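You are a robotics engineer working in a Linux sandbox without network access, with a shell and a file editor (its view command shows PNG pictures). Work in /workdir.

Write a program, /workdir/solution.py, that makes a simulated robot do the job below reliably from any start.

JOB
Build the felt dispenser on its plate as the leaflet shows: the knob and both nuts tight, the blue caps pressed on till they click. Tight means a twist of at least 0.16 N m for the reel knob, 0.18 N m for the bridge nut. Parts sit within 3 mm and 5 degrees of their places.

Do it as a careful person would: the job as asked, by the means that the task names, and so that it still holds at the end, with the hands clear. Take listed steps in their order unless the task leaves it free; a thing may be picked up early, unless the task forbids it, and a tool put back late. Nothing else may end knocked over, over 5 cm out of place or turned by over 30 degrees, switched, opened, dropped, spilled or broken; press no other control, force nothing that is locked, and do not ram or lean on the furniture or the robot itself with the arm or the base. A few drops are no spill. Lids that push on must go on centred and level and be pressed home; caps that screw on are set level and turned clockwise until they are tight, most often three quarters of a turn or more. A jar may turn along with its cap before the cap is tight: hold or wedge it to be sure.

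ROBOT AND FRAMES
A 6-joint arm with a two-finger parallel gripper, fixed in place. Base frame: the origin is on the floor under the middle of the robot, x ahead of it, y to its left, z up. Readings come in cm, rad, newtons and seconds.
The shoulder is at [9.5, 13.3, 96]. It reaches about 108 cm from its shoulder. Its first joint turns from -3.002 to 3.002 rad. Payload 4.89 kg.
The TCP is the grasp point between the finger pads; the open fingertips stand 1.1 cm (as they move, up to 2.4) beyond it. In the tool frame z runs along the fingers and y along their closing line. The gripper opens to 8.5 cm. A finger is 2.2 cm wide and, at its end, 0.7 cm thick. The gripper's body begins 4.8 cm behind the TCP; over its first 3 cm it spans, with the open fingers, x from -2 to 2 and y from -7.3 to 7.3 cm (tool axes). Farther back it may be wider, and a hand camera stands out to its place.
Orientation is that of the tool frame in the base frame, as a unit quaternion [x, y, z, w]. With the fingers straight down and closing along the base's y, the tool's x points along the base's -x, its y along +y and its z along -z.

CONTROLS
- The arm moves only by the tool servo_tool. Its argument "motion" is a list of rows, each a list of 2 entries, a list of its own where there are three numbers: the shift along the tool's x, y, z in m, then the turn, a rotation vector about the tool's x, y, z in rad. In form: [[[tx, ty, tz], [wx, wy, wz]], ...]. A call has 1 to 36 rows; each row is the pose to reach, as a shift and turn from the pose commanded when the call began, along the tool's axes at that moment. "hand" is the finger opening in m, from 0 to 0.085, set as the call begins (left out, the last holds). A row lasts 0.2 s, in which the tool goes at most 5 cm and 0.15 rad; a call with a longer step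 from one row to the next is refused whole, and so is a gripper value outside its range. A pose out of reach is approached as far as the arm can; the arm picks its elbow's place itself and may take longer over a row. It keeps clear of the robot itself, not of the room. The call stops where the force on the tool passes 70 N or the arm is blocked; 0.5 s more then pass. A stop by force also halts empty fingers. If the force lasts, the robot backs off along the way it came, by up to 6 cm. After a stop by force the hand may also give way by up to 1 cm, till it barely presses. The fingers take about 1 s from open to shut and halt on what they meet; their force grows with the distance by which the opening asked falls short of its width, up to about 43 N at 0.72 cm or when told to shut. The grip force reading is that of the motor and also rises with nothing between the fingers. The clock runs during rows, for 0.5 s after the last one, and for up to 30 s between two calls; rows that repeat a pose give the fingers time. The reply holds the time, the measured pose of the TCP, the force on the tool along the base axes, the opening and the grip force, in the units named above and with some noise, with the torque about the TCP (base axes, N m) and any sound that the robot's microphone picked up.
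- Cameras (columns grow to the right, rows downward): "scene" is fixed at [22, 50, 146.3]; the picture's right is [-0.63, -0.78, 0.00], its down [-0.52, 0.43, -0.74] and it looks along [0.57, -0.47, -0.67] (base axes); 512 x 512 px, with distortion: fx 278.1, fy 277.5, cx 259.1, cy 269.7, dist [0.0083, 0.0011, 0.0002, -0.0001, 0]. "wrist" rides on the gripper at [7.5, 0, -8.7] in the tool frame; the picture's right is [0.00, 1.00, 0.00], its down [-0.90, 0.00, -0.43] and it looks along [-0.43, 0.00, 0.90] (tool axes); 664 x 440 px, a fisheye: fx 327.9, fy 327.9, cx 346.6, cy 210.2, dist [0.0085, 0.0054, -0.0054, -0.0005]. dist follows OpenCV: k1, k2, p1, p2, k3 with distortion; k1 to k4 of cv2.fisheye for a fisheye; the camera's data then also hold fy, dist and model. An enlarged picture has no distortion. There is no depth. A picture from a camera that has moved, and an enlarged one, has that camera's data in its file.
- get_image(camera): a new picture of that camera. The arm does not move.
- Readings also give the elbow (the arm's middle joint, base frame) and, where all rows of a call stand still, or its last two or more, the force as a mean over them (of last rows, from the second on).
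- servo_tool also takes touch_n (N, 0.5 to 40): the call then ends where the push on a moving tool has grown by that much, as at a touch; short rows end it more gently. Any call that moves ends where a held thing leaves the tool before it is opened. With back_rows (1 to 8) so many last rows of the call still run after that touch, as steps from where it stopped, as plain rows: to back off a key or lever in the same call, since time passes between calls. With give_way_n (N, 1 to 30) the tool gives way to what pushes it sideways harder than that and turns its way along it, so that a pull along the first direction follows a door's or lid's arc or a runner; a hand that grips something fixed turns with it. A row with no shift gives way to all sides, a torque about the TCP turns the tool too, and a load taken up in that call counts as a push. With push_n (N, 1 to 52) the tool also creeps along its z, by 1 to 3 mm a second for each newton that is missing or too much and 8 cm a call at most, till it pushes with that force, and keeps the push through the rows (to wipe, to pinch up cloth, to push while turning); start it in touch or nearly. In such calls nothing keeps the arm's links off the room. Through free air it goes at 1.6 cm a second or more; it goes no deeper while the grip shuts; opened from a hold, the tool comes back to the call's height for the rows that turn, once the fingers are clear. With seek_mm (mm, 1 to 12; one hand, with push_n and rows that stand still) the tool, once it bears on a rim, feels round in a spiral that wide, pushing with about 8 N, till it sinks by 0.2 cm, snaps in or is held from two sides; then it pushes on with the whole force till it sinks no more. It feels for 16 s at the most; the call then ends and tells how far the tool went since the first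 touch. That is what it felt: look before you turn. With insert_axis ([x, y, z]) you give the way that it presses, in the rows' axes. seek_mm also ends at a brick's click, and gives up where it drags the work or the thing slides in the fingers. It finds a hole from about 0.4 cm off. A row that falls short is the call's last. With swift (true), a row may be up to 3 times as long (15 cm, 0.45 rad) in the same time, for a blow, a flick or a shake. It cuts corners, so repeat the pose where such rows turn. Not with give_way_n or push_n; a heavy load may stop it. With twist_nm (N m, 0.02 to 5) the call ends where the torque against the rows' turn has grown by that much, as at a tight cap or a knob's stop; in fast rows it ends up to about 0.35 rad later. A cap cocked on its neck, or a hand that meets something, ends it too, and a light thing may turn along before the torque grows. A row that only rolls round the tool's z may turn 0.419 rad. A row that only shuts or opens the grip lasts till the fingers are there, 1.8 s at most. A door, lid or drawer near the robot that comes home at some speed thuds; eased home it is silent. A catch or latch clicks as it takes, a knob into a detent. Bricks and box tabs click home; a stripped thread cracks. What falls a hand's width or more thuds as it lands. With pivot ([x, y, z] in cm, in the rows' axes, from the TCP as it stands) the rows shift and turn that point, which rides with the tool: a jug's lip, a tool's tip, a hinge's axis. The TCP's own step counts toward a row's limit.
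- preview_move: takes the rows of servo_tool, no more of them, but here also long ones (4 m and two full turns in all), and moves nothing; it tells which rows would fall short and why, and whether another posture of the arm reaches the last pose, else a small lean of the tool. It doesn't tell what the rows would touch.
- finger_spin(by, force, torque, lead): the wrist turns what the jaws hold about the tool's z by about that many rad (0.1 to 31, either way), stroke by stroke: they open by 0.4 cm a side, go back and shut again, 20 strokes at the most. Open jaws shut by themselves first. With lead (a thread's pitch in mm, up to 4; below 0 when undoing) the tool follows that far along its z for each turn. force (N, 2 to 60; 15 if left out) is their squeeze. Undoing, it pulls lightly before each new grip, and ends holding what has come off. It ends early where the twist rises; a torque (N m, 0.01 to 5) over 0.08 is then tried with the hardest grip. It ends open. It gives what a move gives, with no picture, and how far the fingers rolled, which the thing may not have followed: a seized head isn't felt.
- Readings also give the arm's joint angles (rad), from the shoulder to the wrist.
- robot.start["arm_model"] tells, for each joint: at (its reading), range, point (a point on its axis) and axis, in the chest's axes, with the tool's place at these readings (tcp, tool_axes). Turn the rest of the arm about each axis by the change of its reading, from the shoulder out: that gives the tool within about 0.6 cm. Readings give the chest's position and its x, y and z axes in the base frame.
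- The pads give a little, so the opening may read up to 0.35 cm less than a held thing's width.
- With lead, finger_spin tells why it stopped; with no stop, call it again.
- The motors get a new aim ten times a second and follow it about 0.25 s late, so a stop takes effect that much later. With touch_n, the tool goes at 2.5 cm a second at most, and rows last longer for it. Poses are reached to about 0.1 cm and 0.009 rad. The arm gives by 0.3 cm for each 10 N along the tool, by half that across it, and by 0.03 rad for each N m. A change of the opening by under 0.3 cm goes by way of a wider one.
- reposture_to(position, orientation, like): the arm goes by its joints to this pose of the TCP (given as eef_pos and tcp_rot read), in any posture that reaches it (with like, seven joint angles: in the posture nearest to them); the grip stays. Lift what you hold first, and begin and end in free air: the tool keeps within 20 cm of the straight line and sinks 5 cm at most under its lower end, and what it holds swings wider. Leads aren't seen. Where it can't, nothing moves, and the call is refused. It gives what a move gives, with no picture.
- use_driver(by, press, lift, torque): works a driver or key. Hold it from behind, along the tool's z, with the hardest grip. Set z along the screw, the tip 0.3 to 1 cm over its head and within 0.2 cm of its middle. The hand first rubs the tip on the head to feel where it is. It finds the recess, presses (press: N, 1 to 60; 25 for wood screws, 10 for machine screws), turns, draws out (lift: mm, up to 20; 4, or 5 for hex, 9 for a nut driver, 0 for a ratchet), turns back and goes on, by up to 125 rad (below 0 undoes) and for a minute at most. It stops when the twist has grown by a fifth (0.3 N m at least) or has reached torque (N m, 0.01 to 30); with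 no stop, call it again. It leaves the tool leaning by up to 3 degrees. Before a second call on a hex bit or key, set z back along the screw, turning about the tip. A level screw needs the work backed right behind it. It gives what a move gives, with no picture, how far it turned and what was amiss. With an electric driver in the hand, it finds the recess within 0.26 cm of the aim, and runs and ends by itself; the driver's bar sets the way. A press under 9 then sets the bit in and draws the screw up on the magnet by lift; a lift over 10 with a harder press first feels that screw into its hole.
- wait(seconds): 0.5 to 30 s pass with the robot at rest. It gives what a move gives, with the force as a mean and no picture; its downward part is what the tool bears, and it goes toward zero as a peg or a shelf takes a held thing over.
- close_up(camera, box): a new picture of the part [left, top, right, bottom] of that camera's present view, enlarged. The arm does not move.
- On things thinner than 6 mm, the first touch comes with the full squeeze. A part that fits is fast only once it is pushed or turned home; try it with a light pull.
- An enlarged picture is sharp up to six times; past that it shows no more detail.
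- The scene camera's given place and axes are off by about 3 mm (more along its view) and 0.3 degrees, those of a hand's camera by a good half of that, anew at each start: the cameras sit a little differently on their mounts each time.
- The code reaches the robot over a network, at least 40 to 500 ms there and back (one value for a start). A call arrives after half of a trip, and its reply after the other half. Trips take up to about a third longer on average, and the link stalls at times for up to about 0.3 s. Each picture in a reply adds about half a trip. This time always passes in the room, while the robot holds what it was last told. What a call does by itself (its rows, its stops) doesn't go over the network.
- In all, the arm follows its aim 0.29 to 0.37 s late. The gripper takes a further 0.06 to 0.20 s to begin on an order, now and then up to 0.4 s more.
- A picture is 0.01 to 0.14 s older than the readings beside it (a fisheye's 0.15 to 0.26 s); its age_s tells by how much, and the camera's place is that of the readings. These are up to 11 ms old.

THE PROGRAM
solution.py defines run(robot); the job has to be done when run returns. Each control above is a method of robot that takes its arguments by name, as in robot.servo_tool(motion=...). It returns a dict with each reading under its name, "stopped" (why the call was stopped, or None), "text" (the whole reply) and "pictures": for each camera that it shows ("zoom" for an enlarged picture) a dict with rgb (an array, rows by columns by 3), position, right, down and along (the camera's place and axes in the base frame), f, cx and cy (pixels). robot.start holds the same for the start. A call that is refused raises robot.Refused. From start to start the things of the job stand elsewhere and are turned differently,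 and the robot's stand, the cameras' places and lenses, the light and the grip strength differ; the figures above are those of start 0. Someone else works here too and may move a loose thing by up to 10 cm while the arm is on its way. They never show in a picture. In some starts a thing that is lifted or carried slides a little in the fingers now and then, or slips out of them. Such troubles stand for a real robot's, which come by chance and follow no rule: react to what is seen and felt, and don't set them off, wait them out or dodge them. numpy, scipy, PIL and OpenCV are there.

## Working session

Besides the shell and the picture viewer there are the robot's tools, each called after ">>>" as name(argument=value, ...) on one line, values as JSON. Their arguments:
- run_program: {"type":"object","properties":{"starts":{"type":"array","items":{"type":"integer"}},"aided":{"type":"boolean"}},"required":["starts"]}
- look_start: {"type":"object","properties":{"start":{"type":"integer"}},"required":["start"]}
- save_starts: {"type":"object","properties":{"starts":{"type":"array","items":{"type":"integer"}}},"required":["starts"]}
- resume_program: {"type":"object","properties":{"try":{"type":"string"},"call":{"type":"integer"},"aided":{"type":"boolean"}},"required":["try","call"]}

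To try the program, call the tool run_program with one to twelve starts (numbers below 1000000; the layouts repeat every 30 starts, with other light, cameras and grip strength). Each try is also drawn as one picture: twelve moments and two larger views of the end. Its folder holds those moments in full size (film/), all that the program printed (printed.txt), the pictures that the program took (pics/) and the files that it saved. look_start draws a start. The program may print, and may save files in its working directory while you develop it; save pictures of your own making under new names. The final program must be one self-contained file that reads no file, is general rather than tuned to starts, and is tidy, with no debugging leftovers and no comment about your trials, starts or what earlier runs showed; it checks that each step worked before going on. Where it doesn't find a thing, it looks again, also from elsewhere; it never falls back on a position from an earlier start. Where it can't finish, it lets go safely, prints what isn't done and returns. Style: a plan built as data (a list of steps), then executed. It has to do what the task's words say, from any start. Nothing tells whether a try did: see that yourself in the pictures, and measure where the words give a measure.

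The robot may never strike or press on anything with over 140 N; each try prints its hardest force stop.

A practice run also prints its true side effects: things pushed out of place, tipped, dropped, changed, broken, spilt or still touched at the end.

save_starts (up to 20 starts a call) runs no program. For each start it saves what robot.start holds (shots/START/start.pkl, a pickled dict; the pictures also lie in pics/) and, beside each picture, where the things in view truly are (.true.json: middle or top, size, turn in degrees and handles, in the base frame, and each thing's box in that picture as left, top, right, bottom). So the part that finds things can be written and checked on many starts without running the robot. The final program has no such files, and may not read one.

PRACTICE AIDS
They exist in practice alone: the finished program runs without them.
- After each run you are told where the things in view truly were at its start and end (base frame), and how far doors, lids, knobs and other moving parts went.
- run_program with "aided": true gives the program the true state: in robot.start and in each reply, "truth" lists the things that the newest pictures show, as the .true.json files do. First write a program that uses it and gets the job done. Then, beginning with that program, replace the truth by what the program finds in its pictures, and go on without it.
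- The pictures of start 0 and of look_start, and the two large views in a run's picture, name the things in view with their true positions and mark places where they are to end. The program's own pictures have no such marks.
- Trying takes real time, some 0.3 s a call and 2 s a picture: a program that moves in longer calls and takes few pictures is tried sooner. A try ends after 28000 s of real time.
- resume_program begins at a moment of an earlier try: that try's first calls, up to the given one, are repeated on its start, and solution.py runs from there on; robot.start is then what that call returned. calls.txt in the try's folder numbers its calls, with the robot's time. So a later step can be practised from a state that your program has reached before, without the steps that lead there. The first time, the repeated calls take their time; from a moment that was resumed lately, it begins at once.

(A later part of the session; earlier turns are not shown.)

```bash
cd /workdir && cat src/00_head.py src/10_vision.py src/20_plate.py
```

```text
"""Builds the felt dispenser on its plate, in the order of the leaflet.

Lengths are in cm and angles in rad, in the robot's base frame unless said otherwise.
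"""
import itertools
from collections import namedtuple

import cv2
import numpy as np
from scipy import ndimage
from scipy.spatial import cKDTree
from scipy.spatial.transform import Rotation


# --------------------------------------------------------------------------
# Pictures and edge fitting
# --------------------------------------------------------------------------

def unit(v):
    return v / np.maximum(np.linalg.norm(v, axis=-1, keepdims=True), 1e-12)


def wrap(angle, period=2 * np.pi):
    return (angle + period / 2) % period - period / 2


def rot_z(angle):
    return Rotation.from_euler("z", angle).as_matrix()


def rot_of(vector):
    return Rotation.from_rotvec(vector).as_matrix()


class Pose:
    """A rigid placement: position p (cm) and rotation matrix R."""

    def __init__(self, p, R=None):
        self.p = np.array(p, float)
        self.R = np.eye(3) if R is None else np.array(R, float)

    def __call__(self, points):
        return np.asarray(points, float) @ self.R.T + self.p

    def __mul__(self, other):
        return Pose(self(other.p), self.R @ other.R)

    def inv(self):
        return Pose(-self.R.T @ self.p, self.R.T)

    def nudged(self, step):
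        """Shifted by step[:3] and turned by step[3:], both in its own axes."""
        return self * Pose(step[:3], rot_of(step[3:]))

    def shifted(self, by):
        return Pose(self.p + by, self.R)

    @property
    def yaw(self):
        return float(np.arctan2(self.R[1, 0], self.R[0, 0]))

    @property
    def tilt(self):
        return float(np.arccos(np.clip(self.R[2, 2], -1, 1)))


class View:
    """A picture with its camera; `mount` corrects the camera's given place."""

    def __init__(self, picture, mount=None):
        self.picture = picture
        self.rgb = np.asarray(picture["rgb"])
        axes = np.array([picture["right"], picture["down"], picture["along"]], float).T
        self.given = Pose(picture["position"], Rotation.from_matrix(axes).as_matrix())
        self.camera = self.given if mount is None else self.given * mount
        self.f = float(picture["f"])
        self.log = np.log(cv2.GaussianBlur(self.rgb.astype(np.float32), (0, 0), 0.8) + 10)

    def project(self, points, camera=None):
        camera = camera or self.camera
        x, y, z = np.moveaxis((np.asarray(points, float) - camera.p) @ camera.R, -1, 0)
        k = self.picture.get("dist")
        if self.picture.get("model") == "fisheye":
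            r = np.hypot(x, y) + 1e-9
            t = np.arctan2(r, z)
            gain = t * (1 + k[0] * t**2 + k[1] * t**4 + k[2] * t**6 + k[3] * t**8) / r
        else:
            gain = 1 / np.maximum(z, 1e-3)
            if k is not None:
                r2 = np.minimum((x * x + y * y) * gain**2, 9.0)
                gain = gain * (1 + k[0] * r2 + k[1] * r2**2)
        return np.stack([x * gain * self.f + self.picture["cx"],
                         y * gain * self.picture.get("fy", self.f) + self.picture["cy"]], -1)

    def inside(self, uv, margin=1.0):
        size = np.array(self.rgb.shape[1::-1]) - 1
        return np.all((uv >= margin) & (uv <= size - margin), -1)

    def px_per_cm(self, point):
        return self.f / max((np.asarray(point) - self.camera.p) @ self.camera.R[:, 2], 1.0)


def sample(image, uv):
    """Bilinear values of an image at pixel places of any shape."""
    flat = np.clip(uv.reshape(-1, 2), -5, 5000).astype(np.float32)
    count = len(flat)
    grid = np.zeros((-(-max(count, 1) // 1024) * 1024, 2), np.float32)
    grid[:count] = flat
    out = cv2.remap(image, grid.reshape(-1, 1024, 2), None, cv2.INTER_LINEAR,
                    borderMode=cv2.BORDER_REPLICATE)
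    return out.reshape((-1,) + image.shape[2:])[:count].reshape(uv.shape[:-1] + image.shape[2:])


def rim(eye, r, z, half=0, at=(0, 0), count=36):
    """Points and tangents of a level circle: all, its near (1) or its far (-1) half."""
    facing = np.arctan2(eye[1] - at[1], eye[0] - at[0])
    if half:
        t = facing + (half < 0) * np.pi + np.linspace(-1.3, 1.3, count // 2)
    else:
        t = facing + np.arange(count) * 2 * np.pi / count
    c, s = np.cos(t), np.sin(t)
    return np.c_[at[0] + r * c, at[1] + r * s, z + 0 * t, -s, c, 0 * t]


def flanks(eye, r, z0, z1, at=(0, 0), count=8):
    """Points and tangents of the two outlines of an upright cylinder."""
    away = np.hypot(eye[0] - at[0], eye[1] - at[1])
    if away < 2 * r + 0.12 * (eye[2] - z1):
        return np.zeros((0, 6))
    facing = np.arctan2(eye[1] - at[1], eye[0] - at[0])
    side = np.repeat([1.0, -1.0], count)
    t = facing + side * np.arccos(r / away)
    z = np.tile(np.linspace(z0, z1, count), 2)
    return np.c_[at[0] + r * np.cos(t), at[1] + r * np.sin(t), z, 0 * t, 0 * t, side]


def line(a, b, count):
    a, b = np.array(a, float), np.array(b, float)
    t = (np.arange(count)[:, None] + 0.5) / count
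    return np.c_[a + t * (b - a), np.tile(unit(b - a), (count, 1))]


def find_edges(view, points, tangents, reach):
    """Across each model edge: its pixel, its normal, and the picture's edges along that."""
    uv = view.project(points)
    along = unit(view.project(points + 0.01 * tangents) - uv)
    normal = np.c_[along[:, 1], -along[:, 0]]
    steps = np.arange(-int(reach) - 2, int(reach) + 3.0)
    grid = (uv[:, None, None] + steps[None, :, None, None] * normal[:, None, None]
            + np.array([-2.0, 0.0, 2.0])[None, None, :, None] * along[:, None, None])
    colour = sample(view.log, grid).mean(2)
    slope = (colour[:, 2:] - colour[:, :-2]) / 2
    grey = slope.mean(-1, keepdims=True)
    strength = np.sqrt(grey[..., 0]**2 + 3 * ((slope - grey)**2).sum(-1))
    left, mid, right = strength[:, :-2], strength[:, 1:-1], strength[:, 2:]
    peak = (mid > left) & (mid >= right) & view.inside(grid[:, 2:-2, 1], 3)
    place = steps[2:-2] + 0.5 * (left - right) / np.minimum(left - 2 * mid + right, -1e-6)
    weight = peak * np.clip((mid - 0.008) / 0.05, 0, 1) * np.sqrt(mid / (mid.max(1, keepdims=True) + 1e-6))
    return uv, normal, np.where(peak, place, 0), weight


def settle(jacobian, place, weight, scale, prior, start, spreads):
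    """The step that lays model edges on picture edges, with ever stricter matching."""
    step = np.zeros(jacobian.shape[1])
    for spread in spreads:
        sigma = np.maximum(spread * scale, 0.9)
        for _ in range(3):
            near = weight * np.exp(-0.5 * ((place - (jacobian @ step)[:, None]) / sigma[:, None])**2)
            total = near.sum(1)
            aim = (near * place).sum(1) / (total + 1e-9)
            w = total / (total + 0.1) / sigma**2
            normal = jacobian.T @ (jacobian * w[:, None]) + np.diag(prior**-2.0)
            step = np.linalg.solve(normal, jacobian.T @ (w * aim) - start / prior**2)
    return step, np.minimum(near.max(1) * 2, 1)


def pixel_jacobian(view, points, normal, pose, of_camera=False):
    """How far edge points move across their edges for each nudge of the object or camera."""
    base = view.project(pose(points))
    columns = []
    for nudge in np.eye(6) * 1e-4:
        moved = (view.project(pose(points), view.camera.nudged(nudge)) if of_camera
                 else view.project(pose.nudged(nudge)(points)))
        columns.append(((moved - base) * normal).sum(1) / 1e-4)
    return np.array(columns).T
# --------------------------------------------------------------------------
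# The plate. Its frame: origin in the middle of its top, x to the right and
# y to the back as the leaflet draws it.
# --------------------------------------------------------------------------

BENCH_HEIGHT_GUESS = 74.0
PLATE_HALF = (14.37, 8.39)
PLATE_ABOVE_BENCH = 3.0
COLLAR_RADIUS, COLLAR_HEIGHT = 0.78, 1.9

Post = namedtuple("Post", "at radius height collar")
POSTS = {
    "spindle": Post((-8.5, 0.0), 0.6, 8.1, False),
    "pawl pin": Post((-2.7, -4.8), 0.4, 2.0, False),
    "stop pin": Post((-6.19, -4.59), 0.28, 0.9, False),
    "front axle": Post((5.5, -1.65), 0.4, 5.8, True),
    "rear axle": Post((5.5, 1.65), 0.4, 5.8, True),
    "front stud": Post((5.5, -6.2), 0.4, 7.4, False),
    "rear stud": Post((5.5, 6.2), 0.4, 7.4, False),
    "rear guide axle": Post((-0.5, 5.0), 0.5, 5.8, True),
    "right guide axle": Post((11.8, -2.0), 0.5, 5.8, True),
}


def plate_edges(eye):
    w, d = PLATE_HALF
    corners = np.array([(-w, -d, 0), (w, -d, 0), (w, d, 0), (-w, d, 0)])
    edges = []
    for a, b in zip(corners, np.roll(corners, -1, 0)):
        if np.cross(b - a, eye - a)[2] > 0:
            edges.append(line(a, b, 20))
    for post in POSTS.values():
        if post.collar:
            edges += [flanks(eye, COLLAR_RADIUS, 0.2, COLLAR_HEIGHT - 0.2, post.at, 6),
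                      rim(eye, COLLAR_RADIUS, 0, 1, post.at, 20),
                      rim(eye, COLLAR_RADIUS, COLLAR_HEIGHT, -1, post.at, 12),
                      flanks(eye, post.radius, 2.9, 4.6, post.at, 5)]
        else:
            edges.append(flanks(eye, post.radius, 0.12 * post.height, 0.75 * post.height,
                                post.at, int(3 + post.height)))
    return np.vstack(edges)


def greenness(log):
    return log[..., 1] - (log[..., 0] + log[..., 2]) / 2


def bench_colour(view):
    """The logarithm of the bench's colour in a picture, or None if it shows no bench."""
    log = view.log[::3, ::3].reshape(-1, 3)
    green = log[(abs(greenness(log) - 0.16) < 0.06) & (abs(log[:, 0] - log[:, 2]) < 0.35)]
    return np.median(green, 0) if len(green) > 200 else None


def map_from_above(view, frame, half, cell):
    """A picture laid onto the x-y plane of a frame: colours, what is seen, and the cells' places."""
    x, y = np.meshgrid(np.arange(-half[0], half[0], cell), np.arange(-half[1], half[1], cell))
    points = frame(np.stack([x, y, 0 * x], -1))
    uv = view.project(points)
    return sample(view.log, uv), view.inside(uv), points


def find_bench(view):
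    """The middle of what a picture shows of the green bench top, or None."""
    log, seen, points = map_from_above(view, Pose([0, 0, BENCH_HEIGHT_GUESS]), (130, 130), 1.0)
    green = seen & (greenness(log) > 0.09) & (log[..., 1] - log[..., 0] > 0)
    labels, count = ndimage.label(ndimage.binary_opening(green, iterations=2))
    if not count:
        return None
    sizes = np.bincount(labels.ravel())[1:]
    return points[labels == sizes.argmax() + 1].mean(0) if sizes.max() > 500 else None


def find_plate(view, near):
    """The pose of a plate-sized grey patch with bench all around it, or None."""
    bench = bench_colour(view)
    if bench is None:
        return None
    cell = 0.5
    frame = Pose([near[0], near[1], BENCH_HEIGHT_GUESS + PLATE_ABOVE_BENCH])
    log, seen, points = map_from_above(view, frame, (60, 60), cell)
    log = log - bench
    green = (seen & (greenness(log) > -0.07)).astype(np.float32)
    grey = (seen & (abs(greenness(log) + 0.15) < 0.07) & (abs(log.mean(-1)) < 0.6)).astype(np.float32)
    x, y = np.meshgrid(*[np.arange(-22, 22.1, cell)] * 2)
    best = (0.0, None)
    for yaw in np.radians(np.arange(0, 180, 2.0)):
        u, v = x * np.cos(yaw) + y * np.sin(yaw), y * np.cos(yaw) - x * np.sin(yaw)
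        out = np.maximum(abs(u) - PLATE_HALF[0], abs(v) - PLATE_HALF[1])
        inner, outer = (out < 0).astype(np.float32), ((out > 0) & (out < 3.5)).astype(np.float32)
        score = (cv2.filter2D(grey, -1, inner / inner.sum())
                 * cv2.filter2D(green, -1, outer / outer.sum()))
        if score.max() > best[0]:
            best = (score.max(), Pose(points.reshape(-1, 3)[score.argmax()], rot_z(yaw)))
    return best[1] if best[0] > 0.35 else None


def fit_plate(pictures, plate, mount, spreads, with_mount):
    """Refines the plate's pose, and the hand camera's mount; also gives the share of edges met."""
    views = [View(picture) for picture in pictures]
    prior = np.array([3, 3, 3, 1e-6, 1e-6, 0.2] + ([0.17] * 3 + [0.003] * 3 if with_mount else [1e-6] * 6))
    share = 0.0
    for spread in spreads:
        parts = []
        for view in views:
            view.camera = view.given * mount
            edges = plate_edges(plate.inv()(view.camera.p))
            edges = edges[view.inside(view.project(plate(edges[:, :3])), 3)]
            if len(edges) < 10:
                continue
            scale = view.px_per_cm(plate.p)
            _, normal, place, weight = find_edges(view, plate(edges[:, :3]), edges[:, 3:] @ plate.R.T,
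                                                  max(4, 2.5 * spread * 30))
            jacobian = np.c_[pixel_jacobian(view, edges[:, :3], normal, plate),
                             pixel_jacobian(view, edges[:, :3], normal, plate, of_camera=True)]
            parts.append((jacobian, place, weight, np.full(len(edges), scale)))
        if not parts:
            return plate, mount, 0.0
        start = np.r_[np.zeros(6), mount.p, Rotation.from_matrix(mount.R).as_rotvec()] * with_mount
        step, met = settle(*map(np.concatenate, zip(*parts)), prior, start, [spread, spread / 2])
        plate, mount, share = plate.nudged(step[:6]), mount.nudged(step[6:]), met.mean()
    return plate, mount, share
```

```bash
cd /workdir && cat src/30_parts.py src/40_hand.py
```

```text
# --------------------------------------------------------------------------
# The parts. Their frames: origin under the bore, z along it.
# --------------------------------------------------------------------------

def drum(radius, low, high, at=(0, 0)):
    t = np.arange(24) * np.pi / 12
    ring = np.c_[at[0] + radius * np.cos(t), at[1] + radius * np.sin(t)]
    return np.vstack([np.c_[ring, np.full(24, z)] for z in (low, high)])


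def block(x, y, z):
    return np.array([(a, b, c) for a in x for b in y for c in z], float)


def star(eye):
    t = np.linspace(0, 2 * np.pi, 48, endpoint=False)
    r, slope = 1.6 + 0.14 * np.cos(6 * t), -0.84 * np.sin(6 * t)
    c, s = np.cos(t), np.sin(t)
    near = c * eye[0] + s * eye[1] > 0
    return np.c_[r * c, r * s, np.where(near, 1.65, 2.65), slope * c - r * s, slope * s + r * c, 0 * t]


def rail(eye, x, half_width, height, count):
    """The long edges of a bar along x: both on top, and the lower one that faces the eye."""
    edges = [line((x[0], y, height), (x[1], y, height), count) for y in (-half_width, half_width)]
    if abs(eye[1]) > half_width + 0.15 * eye[2]:
        y = np.sign(eye[1]) * half_width
        edges.append(line((x[0], y, 0), (x[1], y, 0), count))
    return np.vstack(edges)


def pawl_arm(eye):
    return np.vstack([rail(eye, (1.4, 4.2), 0.4, 0.8, 14), line((4.7, 0.4, 0.8), (5.07, -0.18, 0.8), 3)])


def bar_outline(eye):
    return np.vstack([rail(eye, (-7.4, 7.4), 1.2, 1.2, 24)]
                     + [line((x, -1.0, 1.2), (x, 1.0, 1.2), 5) for x in (-7.6, 7.6)]
                     + [rim(eye, 0.47, 1.2, 0, (x, 0), 16) for x in (-6.2, -1.65, 1.65, 6.2)])


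class Kind(namedtuple("Kind", "name colour solids rims sides outline period width tips",
                      defaults=((), None, 0.0, 0.0, 0.0))):
    """A sort of part.

    solids: its convex pieces; rims (radius, z, half), sides (radius, z, z) and outline: its
    edges; period: the turn after which it looks the same (0 if round); width: what the fingers
    close on; tips: how high over its foot the fingertips stop.
    """

    @property
    def height(self):
        return max(solid[:, 2].max() for solid in self.solids)

    @property
    def radius(self):
        return max(np.hypot(solid[:, 0], solid[:, 1]).max() for solid in self.solids)

    def edges(self, eye):
        return np.vstack([rim(eye, *r) for r in self.rims] + [flanks(eye, *s) for s in self.sides]
                         + ([self.outline(eye)] if self.outline else []))


RATCHET = Kind("ratchet wheel", "grey", [drum(2.8, 0, 0.8), drum(1.3, 0.8, 2.0)],
               [(1.3, 2.0), (0.63, 2.0), (1.3, 0.82, 1)], [(1.3, 1.0, 1.8)], width=2.6, tips=1.1)
PAWL = Kind("pawl", "yellow", [drum(0.9, 0, 2.8), block((0, 4.9), (-0.4, 0.4), (0, 0.8))],
            [(0.43, 2.8), (0.9, 2.68), (0.9, 0.06, 1)], [(0.9, 1.0, 2.5)], pawl_arm,
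            period=2 * np.pi, width=1.8, tips=1.1)
FLANGE = Kind("reel flange", "red", [drum(4.4, 0, 0.3), drum(1.2, 0.3, 2.6)],
              [(0.63, 2.6), (1.2, 2.46), (4.4, 0.3, -1), (4.38, 0.25, 1), (1.2, 0.38, 1)],
              [(1.2, 0.6, 2.2)], width=2.4, tips=0.9)
FELT = Kind("felt reel", "white", [drum(2.9, 0, 2.2)],
            [(1.26, 2.2), (2.9, 2.13), (2.9, 0.05, 1)], [(2.9, 0.3, 1.9)], width=5.8, tips=0.5)
KNOB = Kind("reel knob", "grey", [drum(1.62, 1.5, 2.9), drum(0.95, 0, 1.5)],
            [(0.6, 2.9)], outline=star, period=np.pi / 3, width=3.3, tips=1.3)
PINCH = Kind("pinch roller", "black", [drum(1.5, 0, 3.0)],
             [(0.43, 3.0), (1.5, 2.89, -1), (1.5, 0.06, 1)], [(1.5, 0.3, 2.7)], width=3.0, tips=1.0)
KNURLED = Kind("knurled roller", "brass", [drum(1.48, 0, 3.0)],
               [(0.43, 3.0), (1.4, 3.0), (1.46, 0.03, 1)], [(1.48, 0.3, 2.7)], width=3.0, tips=1.0)
SPACER = Kind("spacer", "steel", [drum(0.9, 4.7, 5.0), drum(0.9, 0, 4.7)],
              [(0.43, 5.0), (0.9, 4.88), (0.9, 0.12, 1)], [(0.9, 0.5, 4.6)], width=1.8, tips=2.8)
BAR = Kind("bridge bar", "orange", [block((-7.6, 7.6), (-1.2, 1.2), (0, 1.2))],
           [], outline=bar_outline, period=np.pi, width=2.4, tips=0.3)
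NUT = Kind("bridge nut", "steel", [drum(1.22, 1.9, 2.0), drum(1.3, 0.7, 1.9), drum(0.9, 0, 0.7)],
           [(0.43, 2.0), (1.2, 2.0), (1.27, 0.79, 1)], [(1.28, 0.9, 1.7)], width=2.6, tips=0.6)
GUIDE = Kind("guide roller", "white", [drum(1.55, 0, 3.0)],
             [(0.53, 3.0), (1.59, 2.94), (1.6, 0.06, 1)], [(1.4, 0.6, 1.6)],
             width=3.0, tips=1.0)
CAP = Kind("axle cap", "blue", [drum(0.88, 0, 1.65)],
           [(0.7, 1.7), (0.9, 1.5, 1), (0.9, 0.11, 1)], [(0.9, 0.2, 1.3)], width=1.8, tips=0.45)
KINDS = (RATCHET, PAWL, FLANGE, FELT, KNOB, PINCH, KNURLED, SPACER, BAR, NUT, GUIDE, CAP)

# Ranges of lightness, greenness and warmth, as logarithms against the bench's colour.
COLOURS = {
    "bench": ((-1.1, 0.45), (-0.065, 0.09), (-0.15, 0.17)),
    "black": ((-9, 0.1), (-0.3, -0.075), (-0.15, 0.3)),
    "grey": ((-9, 0.6), (-0.3, -0.075), (-0.15, 0.3)),
    "steel": ((-0.9, 9), (-0.3, -0.06), (-0.1, 0.25)),
    "white": ((0.1, 9), (-0.3, -0.06), (-0.1, 0.3)),
    "brass": ((-1.2, 9), (-0.15, 0.25), (0.22, 0.75)),
    "yellow": ((-0.5, 9), (0.02, 0.5), (0.3, 1.4)),
    "orange": ((-1.0, 9), (-0.33, -0.05), (0.65, 9)),
    "red": ((-1.2, 9), (-9, -0.3), (0.35, 9)),
    "blue": ((-1.2, 9), (-0.5, 0.0), (-9, -0.25)),
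}


def colour_match(log, colour):
    """From 0 to 1: how well colours, taken against the bench's, fit a named one."""
    features = (log.mean(-1), greenness(log), log[..., 0] - log[..., 2])
    match = np.ones(log.shape[:-1], np.float32)
    for value, (low, high), soft in zip(features, COLOURS[colour], (0.3, 0.04, 0.08)):
        match *= np.clip(np.minimum(value - low, high - value) / soft + 0.5, 0, 1)
    return match


def paint(view, solids, corner=(0, 0), shape=None):
    """The mask of convex solids in a picture, or in a window of it."""
    mask = np.zeros(shape or view.rgb.shape[:2], np.uint8)
    for solid in solids:
        uv = np.clip(view.project(solid) - corner, -3000, 3000)
        cv2.fillConvexPoly(mask, cv2.convexHull(np.round(uv * 8).astype(np.int32)), 1, shift=3)
    return mask


def grown(mask, pixels):
    return (cv2.distanceTransform(1 - mask, cv2.DIST_L2, 3) <= pixels).astype(np.uint8)


def hit_level(view, uv, height):
    """Where the ray through a pixel of an undistorted picture meets a level plane."""
    ray = view.camera.R @ [(uv[0] - view.picture["cx"]) / view.f, (uv[1] - view.picture["cy"]) / view.f, 1]
    return view.camera.p + ray * (height - view.camera.p[2]) / ray[2]


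Sighting = namedtuple("Sighting", "kind pose score")


class Colours:
    """An enlarged picture sorted by colour; `hidden` solids count neither way."""

    def __init__(self, view, bench, hidden):
        self.view = view
        self.log = cv2.GaussianBlur(view.log, (0, 0), 0.8) - bench
        self.known = (1 - grown(paint(view, hidden), 2)).astype(np.float32)
        self.maps = {}

    def __getitem__(self, colour):
        if colour not in self.maps:
            self.maps[colour] = colour_match(self.log, colour) * self.known
        return self.maps[colour]

    def slide(self, kind, pose, reach):
        """Slides a part's outline over the picture: the best score and the pose that has it."""
        view = self.view
        solids = [pose(solid) for solid in kind.solids]
        uv = view.project(np.vstack(solids))
        middle = np.vstack(solids).mean(0)
        scale = view.px_per_cm(middle)
        shift, border = int(reach * scale) + 1, int(0.45 * scale) + 2
        corner = np.floor(uv.min(0)).astype(int) - border
        size = np.ceil(uv.max(0)).astype(int) + border - corner
        if size.max() > 900:
            return Sighting(kind, pose, 0.0)
        shape = (size[1], size[0])
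        whole = paint(view, solids, corner, shape)
        upright = pose.R[2, 2] > 0.9
        body = paint(view, solids[:1], corner, shape) if kind.colour == "steel" and upright else whole
        ring = (grown(whole, border - 1) - grown(whole, 0.05 * scale)).astype(np.float32)
        bores = [pose(drum(r, z, z)) for r, z, *_ in kind.rims[:1]]
        body = (body * (1 - paint(view, bores, corner, shape))).astype(np.float32)

        def mean_over(image, stencil):
            window = cv2.warpAffine(image, np.c_[np.eye(2), shift - corner], tuple(size + 2 * shift))
            return cv2.matchTemplate(window, stencil, cv2.TM_CCORR) / max(stencil.sum(), 1)

        inside = mean_over(self[kind.colour], body) / np.maximum(mean_over(self.known, body), 0.8)
        seen = np.maximum(mean_over(self.known, ring), 0.5)
        clear = 1 - mean_over(self[kind.colour], ring) / seen
        bench = mean_over(self["bench"], ring) / seen
        score = inside**2 * clear * np.clip(bench / 0.6, 0, 1)
        row, column = np.unravel_index(score.argmax(), score.shape)
        moved = hit_level(view, view.project(middle) + (column - shift, row - shift), middle[2]) - middle
        return Sighting(kind, pose.shifted(moved), float(score.max()))

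    def seeds(self, kind, level):
        """Places and directions of patches that have a part's colour and about its size."""
        view, match = self.view, self[kind.colour]
        scale = view.px_per_cm(hit_level(view, np.array(match.shape[::-1]) / 2, level))
        size = min(kind.radius, 1.0 if kind.period > 2 else 9) * scale
        if kind.period > 2:
            labels, _ = ndimage.label(ndimage.binary_opening(match > 0.5))
            for label in np.flatnonzero(np.bincount(labels.ravel())[1:] > 2 * size**2) + 1:
                pixels = np.argwhere(labels == label)[::7, ::-1]
                points = np.array([hit_level(view, uv, level + 1) for uv in pixels[:: len(pixels) // 200 + 1]])
                axis = np.linalg.eigh(np.cov(points[:, :2].T))[1][:, 1]
                yield points.mean(0), np.arctan2(axis[1], axis[0])
            return
        shrink = max(size / 4, 1)
        small = cv2.resize(match, None, fx=1 / shrink, fy=1 / shrink, interpolation=cv2.INTER_AREA)
        blob = (cv2.GaussianBlur(small, (0, 0), 0.7 * size / shrink)
                - cv2.GaussianBlur(small, (0, 0), 1.6 * size / shrink))
        peaks = np.argwhere((blob == ndimage.maximum_filter(blob, 7)) & (blob > 0.17))
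        for peak in sorted(peaks, key=lambda p: -blob[tuple(p)])[:14]:
            top = kind.height if kind.colour == "steel" else kind.height / 2
            yield hit_level(view, (peak[::-1] + 0.5) * shrink, level + top), 0.0

    def find(self, kind, level):
        """Sightings of upright parts of one kind that stand on a level."""
        for point, yaw in self.seeds(kind, level):
            turns = [yaw] if kind.period < 2 else yaw + np.arange(0, kind.period, np.pi)
            tries = []
            for turn in turns:
                pose = Pose([point[0], point[1], level], rot_z(turn))
                tries.append(self.slide(kind, pose.nudged([-1.2 * (kind is PAWL), 0, 0, 0, 0, 0]), 1.2))
            best = max(tries, key=lambda s: s.score)
            if best.score < 0.15:
                continue
            for step in (0.2, 0.1, 0.05, 0.025) if kind.period > 2 else ():
                best = max([best] + [self.slide(kind, best.pose.nudged([0, 0, 0, 0, 0, turn]), 0.5)
                                     for turn in (-step, step)], key=lambda s: s.score)
            yield self.slide(kind, best.pose, 0.3)


def fit_part(views, kind, pose, freedom, spreads=(0.15, 0.07, 0.035, 0.02), hidden=()):
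    """Lays a part's edges on pictures; gives its pose and the share of edges met."""
    first, prior, share = pose, np.maximum(freedom, 1e-6), 0.0
    masks = [grown(paint(view, hidden), 3) for view in views]
    for spread in spreads:
        parts = []
        for view, mask in zip(views, masks):
            edges = kind.edges(pose.inv()(view.camera.p))
            uv = view.project(pose(edges[:, :3]))
            shown = view.inside(uv, 3) & (sample(mask, uv) == 0)
            if shown.mean() < 0.35:
                continue
            edges = edges[shown]
            scale = view.px_per_cm(pose.p)
            _, normal, place, weight = find_edges(view, pose(edges[:, :3]), edges[:, 3:] @ pose.R.T,
                                                  max(4, 2.5 * spread * scale))
            parts.append((pixel_jacobian(view, edges[:, :3], normal, pose), place, weight,
                          np.full(len(edges), scale)))
        if not parts:
            return pose, 0.0
        gone = first.inv() * pose
        start = np.r_[gone.p, Rotation.from_matrix(gone.R).as_rotvec()]
        step, met = settle(*map(np.concatenate, zip(*parts)), prior, start, [spread, spread / 2])
        pose, share = pose.nudged(step), float(met.mean())
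    return pose, share


def plate_solids(plate):
    w, d = PLATE_HALF
    solids = [block((-w - 0.15, w + 0.15), (-d - 0.15, d + 0.15), (-1.0, 0))]
    solids += [block((x - 1.6, x + 1.6), (y - 2.0, y + 2.0), (-PLATE_ABOVE_BENCH, -0.9))
               for x in (-12.5, 12.5) for y in (-9.0, 9.0)]
    solids += [drum(post.radius + 0.1, 0, post.height + 0.1, post.at) for post in POSTS.values()]
    return [plate(solid) for solid in solids]
# --------------------------------------------------------------------------
# The hand's shape, and what is in its way
# --------------------------------------------------------------------------

LEAFLET_HALF_WIDTH, LEAFLET_DEPTH, LEAFLET_HEIGHT = 20.8, 14.9, 25.9


def tip_reach(opening):
    """How far the fingertips stand beyond the TCP."""
    return 2.42 - 5.715 + np.sqrt(5.715**2 - (opening / 2 - 0.5)**2)


def hand_boxes(opening):
    """Rows of x range, |y| range and lowest z in the tool frame; the boxes go on upward."""
    y, tip = opening / 2, tip_reach(opening)
    return np.array([(-1.1, 1.1, y, y + 0.8, tip),
                     (-1.1, 1.1, y, y + 1.5, tip - 1.3),
                     (-1.5, 1.5, y, y + 3.0, tip - 3.6),
                     (-2.0, 2.0, y, min(y + 4.5, 7.3), tip - 5.7),
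                     (-2.0, 2.0, 0, 7.3, -4.8),
                     (-3.8, 3.8, 0, 4.5, -7.8),
                     (2.0, 10.5, 0, 1.8, -7.6),
                     (-6.0, 6.0, 0, 6.0, -14.0)])


def hand_solids(tcp, opening):
    """The parts of the hand that its own camera sees."""
    return [tcp(block((x0, x1), (side * y0, side * y1), (-6.0, z)))
            for x0, x1, y0, y1, z in hand_boxes(opening)[:5] for side in (-1, 1)]


def clearance(tcp, boxes, points):
    """The least distance between the hand's boxes and obstacle points."""
    points = tcp.inv()(points)
    points = points[(abs(points[:, 0]) < 13) & (abs(points[:, 1]) < 10) & (points[:, 2] < boxes[:, 4].max() + 2)]
    if not len(points):
        return 2.0
    x, y, z = points.T[:, :, None]
    dx = np.maximum(np.maximum(boxes[:, 0] - x, x - boxes[:, 1]), 0)
    dy = np.maximum(np.maximum(boxes[:, 2] - abs(y), abs(y) - boxes[:, 3]), 0)
    return float(np.sqrt((dx**2 + dy**2 + np.maximum(z - boxes[:, 4], 0)**2).min()))


def skin(solids, pitch=0.7):
    """Points on the tops and sides of convex solids, taken as upright prisms."""
    points = [np.zeros((0, 3))]
    for solid in solids:
        hull = cv2.convexHull(solid[:, :2].astype(np.float32))[:, 0].astype(float)
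        ahead = np.roll(hull, -1, 0)
        grid = np.stack(np.meshgrid(*[np.arange(low, high, pitch) for low, high
                                      in zip(hull.min(0), hull.max(0))]), -1).reshape(-1, 1, 2)
        side = (ahead - hull)[:, 0] * (grid - hull)[..., 1] - (ahead - hull)[:, 1] * (grid - hull)[..., 0]
        inner = grid[(side >= 0).all(1) | (side <= 0).all(1), 0]
        border = np.vstack([np.linspace(a, b, int(np.linalg.norm(b - a) / pitch) + 1, endpoint=False)
                            for a, b in zip(hull, ahead)])
        low, high = solid[:, 2].min(), solid[:, 2].max()
        layers = [(inner, high), (border, high)]
        layers += [(border[::2], z) for z in np.linspace(low, high, int(high - low) + 1, endpoint=False)]
        points += [np.c_[flat, np.full(len(flat), z)] for flat, z in layers]
    return np.vstack(points)


def leaflet_points(leaflet):
    x, t = np.meshgrid(np.linspace(-1, 1, 30) * (LEAFLET_HALF_WIDTH + 0.5), np.linspace(0, 1, 22))
    face = np.c_[x.ravel(), LEAFLET_DEPTH * t.ravel() - 0.3, LEAFLET_HEIGHT * t.ravel() + 0.3]
    return leaflet(np.vstack([face, face[::3] * [1, 1.3, 0.01]]))


class BenchMap:
    """The bench top as several pictures show it from above."""
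    CELL = 0.5

    def __init__(self, views, frame):
        self.frame = frame
        sums = 0
        for view in views:
            colour = bench_colour(view)
            log, seen, self.points = map_from_above(view, frame, (75, 50), self.CELL)
            if colour is not None:
                sums = sums + seen * np.array([np.ones(seen.shape), colour_match(log - colour, "bench"),
                                               colour_match(log - colour, "white")])
        self.green, self.white = (sums[1:] / np.maximum(sums[0], 1)).astype(np.float32)
        self.outline = cv2.convexHull(
            self.points[ndimage.binary_opening(self.green > 0.6, iterations=3)][:, :2].astype(np.float32))

    def depth_inside(self, point):
        return cv2.pointPolygonTest(self.outline, (float(point[0]), float(point[1])), True)

    def leaflet(self):
        """The pose of the middle of the leaflet's lower edge, y pointing to its back, or None."""
        x, y = np.meshgrid(*[np.arange(-26, 26.1, self.CELL)] * 2)
        best = (0.25, None)
        for yaw in np.radians(np.arange(-50, 51, 2.0)):
            u, v = x * np.cos(yaw) + y * np.sin(yaw), y * np.cos(yaw) - x * np.sin(yaw)
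            sheet = (abs(u) < LEAFLET_HALF_WIDTH) & (v > 0) & (v < 2)
            around = (abs(u) < LEAFLET_HALF_WIDTH + 4) & (v > -2) & (v < 2) & ~sheet
            score = (cv2.filter2D(self.white, -1, sheet / sheet.sum())
                     * cv2.filter2D(self.green, -1, around / around.sum()))
            if score.max() > best[0]:
                best = (score.max(), Pose(self.points.reshape(-1, 3)[score.argmax()],
                                          self.frame.R @ rot_z(yaw)))
        return best[1]
```

```bash
cd /workdir && cat src/50_arm.py src/60_cell.py; cat dev/lib.py dev/rep.py dev/show.py
```

```text
# --------------------------------------------------------------------------
# The arm. A heading is the level direction in which the hand camera looks.
# --------------------------------------------------------------------------

FINGERS_DOWN = np.diag([-1.0, 1.0, -1.0])
CAMERA_ON_TOOL = Pose([7.5, 0, -8.7], Rotation.from_matrix(
    [[0, -0.9028, -0.43], [1, 0, 0], [0, -0.43, 0.9028]]).as_matrix())
CLEAR_ROW = 128


def tool_pose(position, heading, pitch=0.0):
    return Pose(position, rot_z(heading) @ rot_of([0, -pitch, 0]) @ FINGERS_DOWN)


def bearing(position):
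    return float(np.arctan2(position[1], position[0]))


def heading_of(pose):
    """The tool's heading, counted the way the wrist reaches it."""
    centre = bearing(pose.p) - 0.2
    return centre + wrap(np.arctan2(-pose.R[0, 1], pose.R[1, 1]) - centre)


def between(start, end, step=4.2, turn=0.13):
    """Poses on the way from one to another; the wrist turns within its range."""
    h0, h1 = heading_of(start), heading_of(end)
    lean0 = rot_z(-h0) @ start.R
    lean = Rotation.from_matrix(rot_z(-h1) @ end.R @ lean0.T).as_rotvec()
    count = int(np.ceil(max(np.linalg.norm(end.p - start.p) / step,
                            np.hypot(h1 - h0, np.linalg.norm(lean)) / turn, 1e-6)))
    return [Pose(start.p + t * (end.p - start.p), rot_z(h0 + t * (h1 - h0)) @ rot_of(t * lean) @ lean0)
            for t in np.arange(1, count + 1) / count]


class Reach:
    """How far the arm can stretch, from the robot's own model of it."""

    def __init__(self, start):
        model = start["arm_model"]
        base, shoulder, _, elbow, wrist, cross, flange = np.array(model["point"], float)
        side = np.array(model["axis"][1], float)

        def in_plane(v):
            return np.linalg.norm(v - (v @ side) * side)

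        self.base = base + start["chest position"]
        self.length = in_plane(elbow - shoulder) + in_plane(wrist - elbow)
        self.aside = (cross - base) @ side
        along = np.array(model["tool_axes"][2], float)
        self.hand = (np.array(model["tcp"]) - cross) @ along
        self.link = np.linalg.norm(np.cross(flange - cross, along))

    def spare(self, pose):
        """How much further the upper arm and forearm could stretch at this pose."""
        along = pose.R[:, 2]
        cross = pose.p - self.hand * along - self.base
        turn = bearing(cross) - np.arcsin(min(self.aside / max(np.hypot(*cross[:2]), 1e-6), 1))
        side = np.array([-np.sin(turn), np.cos(turn), 0])
        wrist = cross - self.aside * side - self.link * unit(np.cross(along, side))
        return self.length - 1.2 - np.linalg.norm(wrist)

    def limited(self, pose):
        """The pose, drawn in toward the robot as far as it has to be."""
        for _ in range(4):
            lack = -self.spare(pose)
            if lack > 0:
                pose = pose.shifted(-1.1 * lack * unit((pose.p - self.base) * [1, 1, 0]))
        return pose


class Arm:
    """The robot's controls, with poses in the base frame as the hand camera gives it."""

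    def __init__(self, robot):
        self.robot = robot
        self.lens = robot.start["pictures"]["wrist"]
        self.reach = Reach(robot.start)
        self.mount = Pose([0, 0, 0])
        self.offset = np.zeros(3)
        self.twist = np.eye(3)
        self.heard = ""
        self.note(robot.start)
        self.align(self.lens)

    def note(self, reply):
        self.reply = reply
        self.reading = Pose(reply["eef_pos"], Rotation.from_quat(reply["tcp_rot"]).as_matrix())
        self.opening = float(reply["opening"])
        self.force = np.array(reply["wrist_force"], float)
        self.heard += " ".join(line for line in reply["text"].splitlines() if line.startswith("heard"))
        return reply

    @property
    def tcp(self):
        return Pose(self.reading.p + self.offset, self.twist @ self.reading.R)

    def align(self, picture):
        """Ties the pose readings to the hand camera's place."""
        tcp = View(picture).given * CAMERA_ON_TOOL.inv()
        self.offset = tcp.p - self.reading.p
        self.twist = tcp.R @ self.reading.R.T

    def follow(self, poses, **options):
        """Runs through poses, one a row; stops at the first call that is stopped."""
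        base = self.tcp
        for first in range(0, len(poses), 36):
            steps = [base.inv() * pose for pose in poses[first:first + 36]]
            rows = [[(step.p / 100).tolist(), Rotation.from_matrix(step.R).as_rotvec().tolist()]
                    for step in steps]
            if self.note(self.robot.servo_tool(motion=rows, **options))["stopped"]:
                break
            base = base * steps[-1]
        return self.reply

    def move(self, *goals, step=4.2, rest=2, opening=None, **options):
        poses = [self.tcp]
        for goal in goals:
            poses += [self.reach.limited(pose) for pose in between(poses[-1], goal, step)]
        if opening is not None:
            options["hand"] = float(np.clip(opening, 0, 8.5)) / 100
        return self.follow(poses[1:] + poses[-1:] * rest, **options)

    def wide_view(self):
        picture = self.robot.get_image(camera="wrist")["pictures"]["wrist"]
        self.align(picture)
        return View(picture, self.mount)

    def close_view(self, point, radius):
        """An enlarged picture of a ball of that radius around a point."""
        camera = self.tcp * CAMERA_ON_TOOL
        lens = View(self.lens)
        height, width = lens.rgb.shape[:2]
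        half = np.clip(lens.f * np.arctan2(radius, np.linalg.norm(point - camera.p)), 55, height // 2 - 1)
        u, v = np.clip(lens.project(point, camera), half, [width - half, height - half])
        box = [int(u - half), int(v - half), int(u + half), int(v + half)]
        picture = self.robot.close_up(camera="wrist", box=box)["pictures"]["zoom"]
        self.align(picture)
        return View(picture, self.mount)

    def viewpoint(self, point, distance, heading, pitch=0.0):
        """The tool's pose that sees a point clear of the fingers; it leans if the point is far."""
        ray = unit(np.array([0, np.tan((CLEAR_ROW - self.lens["cy"]) / self.lens["f"]), 1]))
        for extra in np.arange(0, 0.7, 0.05):
            facing = heading + min(extra / 0.15, 1) * wrap(bearing(point) - heading)
            camera = tool_pose([0, 0, 0], facing, pitch + extra) * CAMERA_ON_TOOL
            pose = tool_pose(point - distance * (camera.R @ ray) - camera.p, facing, pitch + extra)
            if self.reach.spare(pose) > 0:
                break
        return pose

    def set_fingers(self, opening):
        return self.follow([self.tcp], hand=float(np.clip(opening, 0, 8.5)) / 100)

    def home_in(self, goal, tolerance=0.05, tries=3):
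        """Moves to a pose and corrects what the arm misses it by."""
        for _ in range(tries):
            miss = goal.inv() * self.tcp
            if np.linalg.norm(miss([0, 0, 3.0])[:2]) < tolerance and abs(miss.p[2]) < 2 * tolerance:
                break
            self.move(goal, rest=1)
# --------------------------------------------------------------------------
# The work cell: what stands where, and how the hand gets about
# --------------------------------------------------------------------------

class Unfinished(Exception):
    """The job cannot be carried on."""


SURVEY_STATIONS = [(-42, -3), (-42, 20), (-14, 20), (14, 20), (42, 20), (42, -3), (14, -3), (-14, -3)]
# Looks at the plate: place along it, distance, heading against the bench's, pitch.
PLATE_LOOKS = [(0, 42, 0, 0), (-6, 20, 0, 0), (-2, 28, -1.3, 0.3), (8, 22, -1.3, 0),
               (6, 22, 0, 0.4), (3, 28, 1.3, 0.3), (4, 24, 2.1, 0)]


class Cell:
    def __init__(self, arm):
        self.arm = arm
        self.plate = None
        self.fixed = np.zeros((0, 3))
        self.loose = []
        self.built = []

    @property
    def level(self):
        return self.plate.p[2] - PLATE_ABOVE_BENCH

    def explore(self):
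        """Finds the plate, the leaflet and the parts, and calibrates the hand camera."""
        arm = self.arm
        self.plate = self.find_plate_roughly()
        self.heading = wrap(self.plate.yaw + np.pi / 2)
        self.frame = self.plate.shifted([0, 0, -PLATE_ABOVE_BENCH])
        pictures = [self.view_bench(self.frame([*at, 0]), 45, 19).picture for at in SURVEY_STATIONS]
        self.bench = BenchMap([View(picture) for picture in pictures], self.frame)
        leaflet = self.bench.leaflet()
        DBG("leaflet", leaflet and self.frame.inv()(leaflet.p).round(1), leaflet and round(wrap(leaflet.yaw - self.frame.yaw), 2))
        self.leaflet = leaflet_points(leaflet) if leaflet else np.zeros((0, 3))
        self.fixed = np.vstack([skin(plate_solids(self.plate)), self.leaflet])
        self.measure_plate()
        self.fixed = np.vstack([skin(plate_solids(self.plate)), self.leaflet])
        for picture in pictures:
            self.take_in(View(picture, arm.mount), forget=False)
        DBG("loose", [(s.kind.name, round(s.score, 2)) for s in self.loose])

    def find_plate_roughly(self):
        """Tries the scene camera, then the hand camera from several places."""
        arm = self.arm
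        view = View(arm.robot.start["pictures"]["scene"])
        middle = find_bench(view)
        facing = bearing(arm.tcp.p if middle is None else middle)
        for turn in (None, 0.0, 0.5, -0.5, 1.0, -1.0):
            if turn is not None:
                point = rot_z(facing + turn) @ [65, 0, BENCH_HEIGHT_GUESS]
                self.travel(arm.viewpoint(point, 50, facing + turn), opening=8.5)
                view = arm.wide_view()
                middle = find_bench(view)
            plate = None if middle is None else find_plate(view, middle)
            if plate:
                return plate if plate.R[:2, 1] @ plate.p[:2] > 0 else plate.nudged([0, 0, 0, 0, 0, np.pi])
        raise Unfinished("the plate was not found")

    def measure_plate(self):
        arm, pictures = self.arm, []
        for along, distance, turn, pitch in PLATE_LOOKS:
            point = self.frame([along, 0, PLATE_ABOVE_BENCH + 1.5])
            self.travel(arm.viewpoint(point, distance, self.heading + turn, pitch))
            pictures.append(arm.close_view(point, 0.45 * distance).picture)
            if len(pictures) == 1:
                rough = find_plate(View(pictures[0]), self.plate.p) or self.plate
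                fits = [fit_plate(pictures, rough.nudged([0, 0, 0, 0, 0, flip]), arm.mount,
                                  (0.8, 0.4, 0.2, 0.1), False) for flip in (0, np.pi)]
                self.plate = max(fits, key=lambda fit: fit[2])[0]
        self.plate, arm.mount, share = fit_plate(pictures, self.plate, arm.mount, (0.2, 0.1, 0.05, 0.03), True)
        DBG("plate", self.plate.p.round(3), round(self.plate.yaw, 4), arm.mount.p.round(3), Rotation.from_matrix(arm.mount.R).as_rotvec().round(4), round(share, 2))
        if share < 0.55:
            raise Unfinished("the plate's posts could not be made out")

    def obstacles(self, without=None):
        things = [thing for thing in self.loose + self.built if thing is not without]
        return np.vstack([self.fixed, skin([t.pose(solid) for t in things for solid in t.kind.solids])])

    def travel(self, goal, load=None, opening=None):
        """Goes up as far as needed, across, and down to a pose; `load` is (kind, pose in the hand)."""
        arm, start = self.arm, self.arm.tcp
        boxes = np.vstack([hand_boxes(arm.opening), hand_boxes(arm.opening if opening is None else opening)])
        if load:
            shape = load[1](np.vstack(load[0].solids))
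            boxes = np.vstack([boxes, (shape[:, 0].min(), shape[:, 0].max(), 0,
                                       abs(shape[:, 1]).max(), shape[:, 2].max())])
        points = self.obstacles()
        floor = (self.level if self.plate else BENCH_HEIGHT_GUESS) + 6.5 + boxes[:, 4].max()
        if not len(points):
            floor += 26
        for height in floor + np.arange(0, 40, 1.5):
            a, b = (Pose([*pose.p[:2], max(pose.p[2], height)], pose.R) for pose in (start, goal))
            if all(clearance(arm.reach.limited(pose), boxes, points) > 1.5 for pose in [a] + between(a, b, 2.0)):
                break
        stops = [pose for pose, end in ((a, start), (b, goal)) if pose.p[2] > end.p[2] + 0.05]
        if opening is not None and opening > arm.opening + 0.2 and a in stops:
            arm.move(stops.pop(0), rest=0)
        return arm.move(*stops, goal, opening=opening)

    def view_bench(self, point, distance, radius):
        self.travel(self.arm.viewpoint(point, distance, self.heading), opening=8.5)
        return self.arm.close_view(point, radius)

    def hidden_in(self, view):
        """Solids that hide the bench in a picture of the hand camera."""
        return (plate_solids(self.plate) + hand_solids(view.given * CAMERA_ON_TOOL.inv(), 8.5)
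                + [thing.pose(solid) for thing in self.built for solid in thing.kind.solids])

    def wanted(self):
        done = [thing.kind for thing in self.built]
        return [kind for kind in KINDS if done.count(kind) < sum(step.kind is kind for step in PLAN)]

    def take_in(self, view, forget=True):
        """Brings the list of loose parts up to date with a picture; gives those that it shows."""
        colour = bench_colour(view)
        if colour is None:
            return []
        hidden = self.hidden_in(view)
        colours = Colours(view, colour, hidden)
        found = []
        for kind in self.wanted():
            for seen in colours.find(kind, self.level):
                if seen.score > 0.25 and self.bench.depth_inside(seen.pose.p) > 0:
                    pose, share = fit_part([view], kind, seen.pose, upright_freedom(kind, 0.3),
                                           (0.15, 0.07, 0.04), hidden)
                    if share > 0.62:
                        found.append(Sighting(kind, pose, share * seen.score**0.25))
        found = distinct(found)
        if forget:
            def in_sight(thing):
                uv = view.project(thing.pose(np.vstack(thing.kind.solids)))
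                return view.inside(uv, 8).all() and sample(colours.known, uv).mean() > 0.8
            kept = [old for old in self.loose if not in_sight(old) and not any(overlap(old, new) for new in found)]
            self.loose = found + kept
        else:
            self.loose = distinct(self.loose + found)
        return found


def upright_freedom(kind, shift):
    return [shift, shift, 0, 0, 0, 0.3 * (kind.period > 0)]


def overlap(a, b):
    reach = max(min(thing.kind.radius, 2.0 if thing.kind.period > 2 else 9) for thing in (a, b))
    return np.linalg.norm(a.pose.p[:2] - b.pose.p[:2]) < reach + 0.5


def distinct(sightings):
    """Of sightings that claim the same spot, the best."""
    kept = []
    for sighting in sorted(sightings, key=lambda s: -s.score):
        if not any(overlap(sighting, other) for other in kept):
            kept.append(sighting)
    return kept
import glob,numpy as np,cv2,pickle
from scipy.spatial.transform import Rotation
from scipy import ndimage
from collections import namedtuple
for _f in sorted(glob.glob('/workdir/src/*.py')): exec(compile(open(_f).read(),_f,'exec'))
def overlay(view,pts,col=(255,0,255),img=None,s=1):
    im=(cv2.resize(view.rgb,None,fx=s,fy=s,interpolation=cv2.INTER_CUBIC) if img is None else img)
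    for u,v in view.project(pts):
        if abs(u)<3000 and abs(v)<3000: cv2.circle(im,(int(((u+.5)*s-.5)*16),int(((v+.5)*s-.5)*16)),12,col,-1,cv2.LINE_AA,4)
    return im
def save(ims,cols,name='/workdir/pics/a.png',flip=False):
    h=max(i.shape[0] for i in ims); w=max(i.shape[1] for i in ims); rows=-(-len(ims)//cols)
    W=np.zeros((rows*h,cols*w,3),np.uint8)
    for k,i in enumerate(ims):
        if flip: i=i[::-1,::-1]
        W[k//cols*h:k//cols*h+i.shape[0],k%cols*w:k%cols*w+i.shape[1]]=i
    cv2.imwrite(name,W[...,::-1])
import json,os
def rundir(r): return r if os.path.isdir(str(r)) else glob.glob(f'/workdir/runs/*{r}')[-1]
def piclist(run):
    d=rundir(run)
    calls=[int(l.split()[0]) for l in open(d+'/calls.txt') if 'close_up' in l or 'get_image' in l]
    fs=sorted((f for f in glob.glob(d+'/pics/*.png') if not os.path.basename(f).startswith('000')),key=lambda f:int(os.path.basename(f).split('_')[0]))
    return dict(zip(calls[-len(fs):],fs))
def loadpic(f):
    p=json.load(open(f[:-3]+'json')); p['rgb']=cv2.imread(f)[...,::-1].copy(); return p
def pic(run,call): return loadpic(piclist(run)[call])
def snap(run,call=None):
    """Cell and arm stand-ins of a run, at the last snapshot before a call."""
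    g=globals()
    if '_back' not in g:
        s=open('/workdir/dev/dbg.py').read(); exec(s[s.index('def _back'):s.index('def SNAP')],g)
    S=pickle.load(open(rundir(run)+'/snap.pkl','rb'))
    k=max(c for c in S if call is None or c<=call)
    arm=object.__new__(Arm); arm.__dict__.update(_back(S[k][1]))
    cell=object.__new__(Cell); cell.__dict__.update(_back(S[k][0])); cell.arm=arm
    b=object.__new__(Builder); b.arm=arm; b.cell=cell; b.held=None
    return b
def DBG(*a): print(*a)
def KEEP(*a): pass
def show(items,cols=3,size=600,flip=False):
    save([cv2.resize(pic(r,c)['rgb'],(size,size),interpolation=cv2.INTER_AREA) for r,c in items],cols,flip=flip)
import sys,glob,re
import numpy as np
def nums(s): return [float(x) for x in re.findall(r'-?\d+\.\d*|-?\d+',s)]
for d in sorted(glob.glob(f'/workdir/runs/{sys.argv[1]}_*')):
    print('==',d.split('/')[-1]); cur=''
    for l in open(d+'/dbg.txt'):
        l=l.rstrip(); m=re.match(r'(\[\d+ \d+s\]) +(\S+)(.*)',l)
        if not m:
            if 'Error' in l or 'Unfinished' in l: print('    ',l)
            continue
        t,k,rest=m.groups(); n=nums(rest); show=False
        if k=='grip':
            cur=rest.split('[')[0].strip(); show=len(n)<8 or any(n[4:7]) or n[2]<.3
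        elif k=='near': show=n[2]<.65 or max(map(abs,n[:2]))>.3
        elif k=='held': show=max(map(abs,n[:3]))>.17 or max(map(abs,n[3:5]))>1.2 or n[6]<.7
        elif k=='down': show=n[2]>.15 or max(map(abs,n[3:6]))>10
        elif k=='check': show=abs(n[2])>.17 or n[4]<.62 or (abs(n[3])>1.5 and 'knob' not in cur)
        elif k=='done': show='False' in rest
        elif k=='plate': show=n[-1]<.8
        elif k=='leaflet': show='None' in rest
        elif k=='loose': show=rest.count('(')!=17; rest=' %d'%rest.count('(')
        elif k=='press': show='snap' not in rest
        elif k=='spin': show=bool(re.search('heard|crack',rest)) or ('rolled' in rest and not re.search(r'[\d.] +(the twist at the wrist rose to the torque asked for)? ?\| fingers',rest))
        elif k in('closed','hover','touch','---'): show=False
        else: show=True
        if show: print('  ',t,cur,'|',k,rest[:int(sys.argv[2]) if len(sys.argv)>2 else 170])
import sys
exec(open('/workdir/dev/lib.py').read())
# show.py cols size run:call,call ...
show([(a.split(':')[0],int(c)) for a in sys.argv[3:] for c in a.split(':')[1].split(',')],int(sys.argv[1]),int(sys.argv[2]),True)
```

```bash
cd /workdir && ls runs | tail -20; grep -n -A14 "grip bridge nut" runs/014_start34/dbg.txt | cut -c1-330 | head -60; grep -n finger_spin runs/014_start34/calls.txt | cut -c1-250
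```

```text
012_start3
012_start4
012_start9
013_start1
013_start3
013_start4
013_start9
014_start10
014_start11
014_start12
014_start14
014_start30
014_start31
014_start34
014_start39
014_start43
014_start6
014_start7
014_start8
015_start34
113:[205 578s] grip bridge nut [ 31.9 -10.4] 0.6 [5.79 0.   0.   0.   1.2 ]
114-[207 581s]  near [-0.01  0.  ] 0.84
115-[211 590s]  closed 2.6 31.0 [0.07 0.04 2.97] [ 0.   0.1 -0.5]
116-[213 594s]    held [-0.02  0.01  0.  ] [ 0.3 -0.  -0. ] 0.89 2.6
117-[215 597s]  hover 0.5 0.0 [-0.02 -0.01  0.03]
118-[216 599s]  touch [-0.   -0.01  0.75] [-0.3  0.1 -0.5]
119-[217 667s]  spin [-0.04 -0.02  0.37] 3.9  | fingers rolled: 18.675 | strokes: 7
120-[218 732s]  spin [ 0.02 -0.04  0.16] 3.9  | fingers rolled: 15.708 | strokes: 6
121-[219 768s]  spin [ 0.01 -0.03  0.14] 3.9 the twist at the wrist rose to the torque asked for | fingers rolled: 3.473 | strokes: 4
122-[219 768s]  done True [ 0.01 -0.03  0.14]
123-[222 771s]  check [-0.01  0.   -0.04] -0.0 0.83
124-[222 771s] --- step 12
125:[224 775s] grip bridge nut [35.4  3.2] 0.6 [5.79 0.   0.   0.   1.2 ]
126-[226 778s]  near [0.02 0.01] 0.79
127-[228 784s]  closed 2.56 31.2 [0.   0.05 3.04] [ 0.4 -0.7  0.3]
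128-[230 788s]    held [ 0.01  0.02 -0.01] [ 0.2  0.1 -0. ] 0.9 2.56
129-[232 791s]  hover 0.5 0.0 [ 0.04  0.01 -0.01]
130-[233 793s]  touch [0.05 0.01 0.81] [-1.3 -1.1 -1.4]
131-[234 816s]  spin [0.29 0.08 0.98] 0.01 the grip shut on nothing | heard: thud, thud | fingers rolled: 2.967 | strokes: 2
132-[234 816s]  done False [0.29 0.08 0.98]
133-[237 820s]  check [-0.03  0.02  0.57] 0.0 0.13
134-[237 820s] --- step 13
135-[239 823s] grip guide roller [12.7 17.2] 0.6 [6.14 0.   0.   0.   1.2 ]
136-[241 826s]  near [0.01 0.01] 0.91
137-[243 833s]  closed 3.0 31.1 [-0.02 -0.07  3.35] [-0.1  0.   0. ]
138-[245 837s]    held [ 0.03  0.01 -0.03] [ 0.2 -0.2  0. ] 0.93 3.0
139-[246 839s]  hover 0.41 -0.87 [-0.02 -0.04 -0.01]
126:126 319.7 s finger_spin
127:127 386.7 s finger_spin
128:128 423.2 s finger_spin
217:217 667.0 s finger_spin
218:218 731.9 s finger_spin
219:219 767.9 s finger_spin
234:234 816.1 s finger_spin
```

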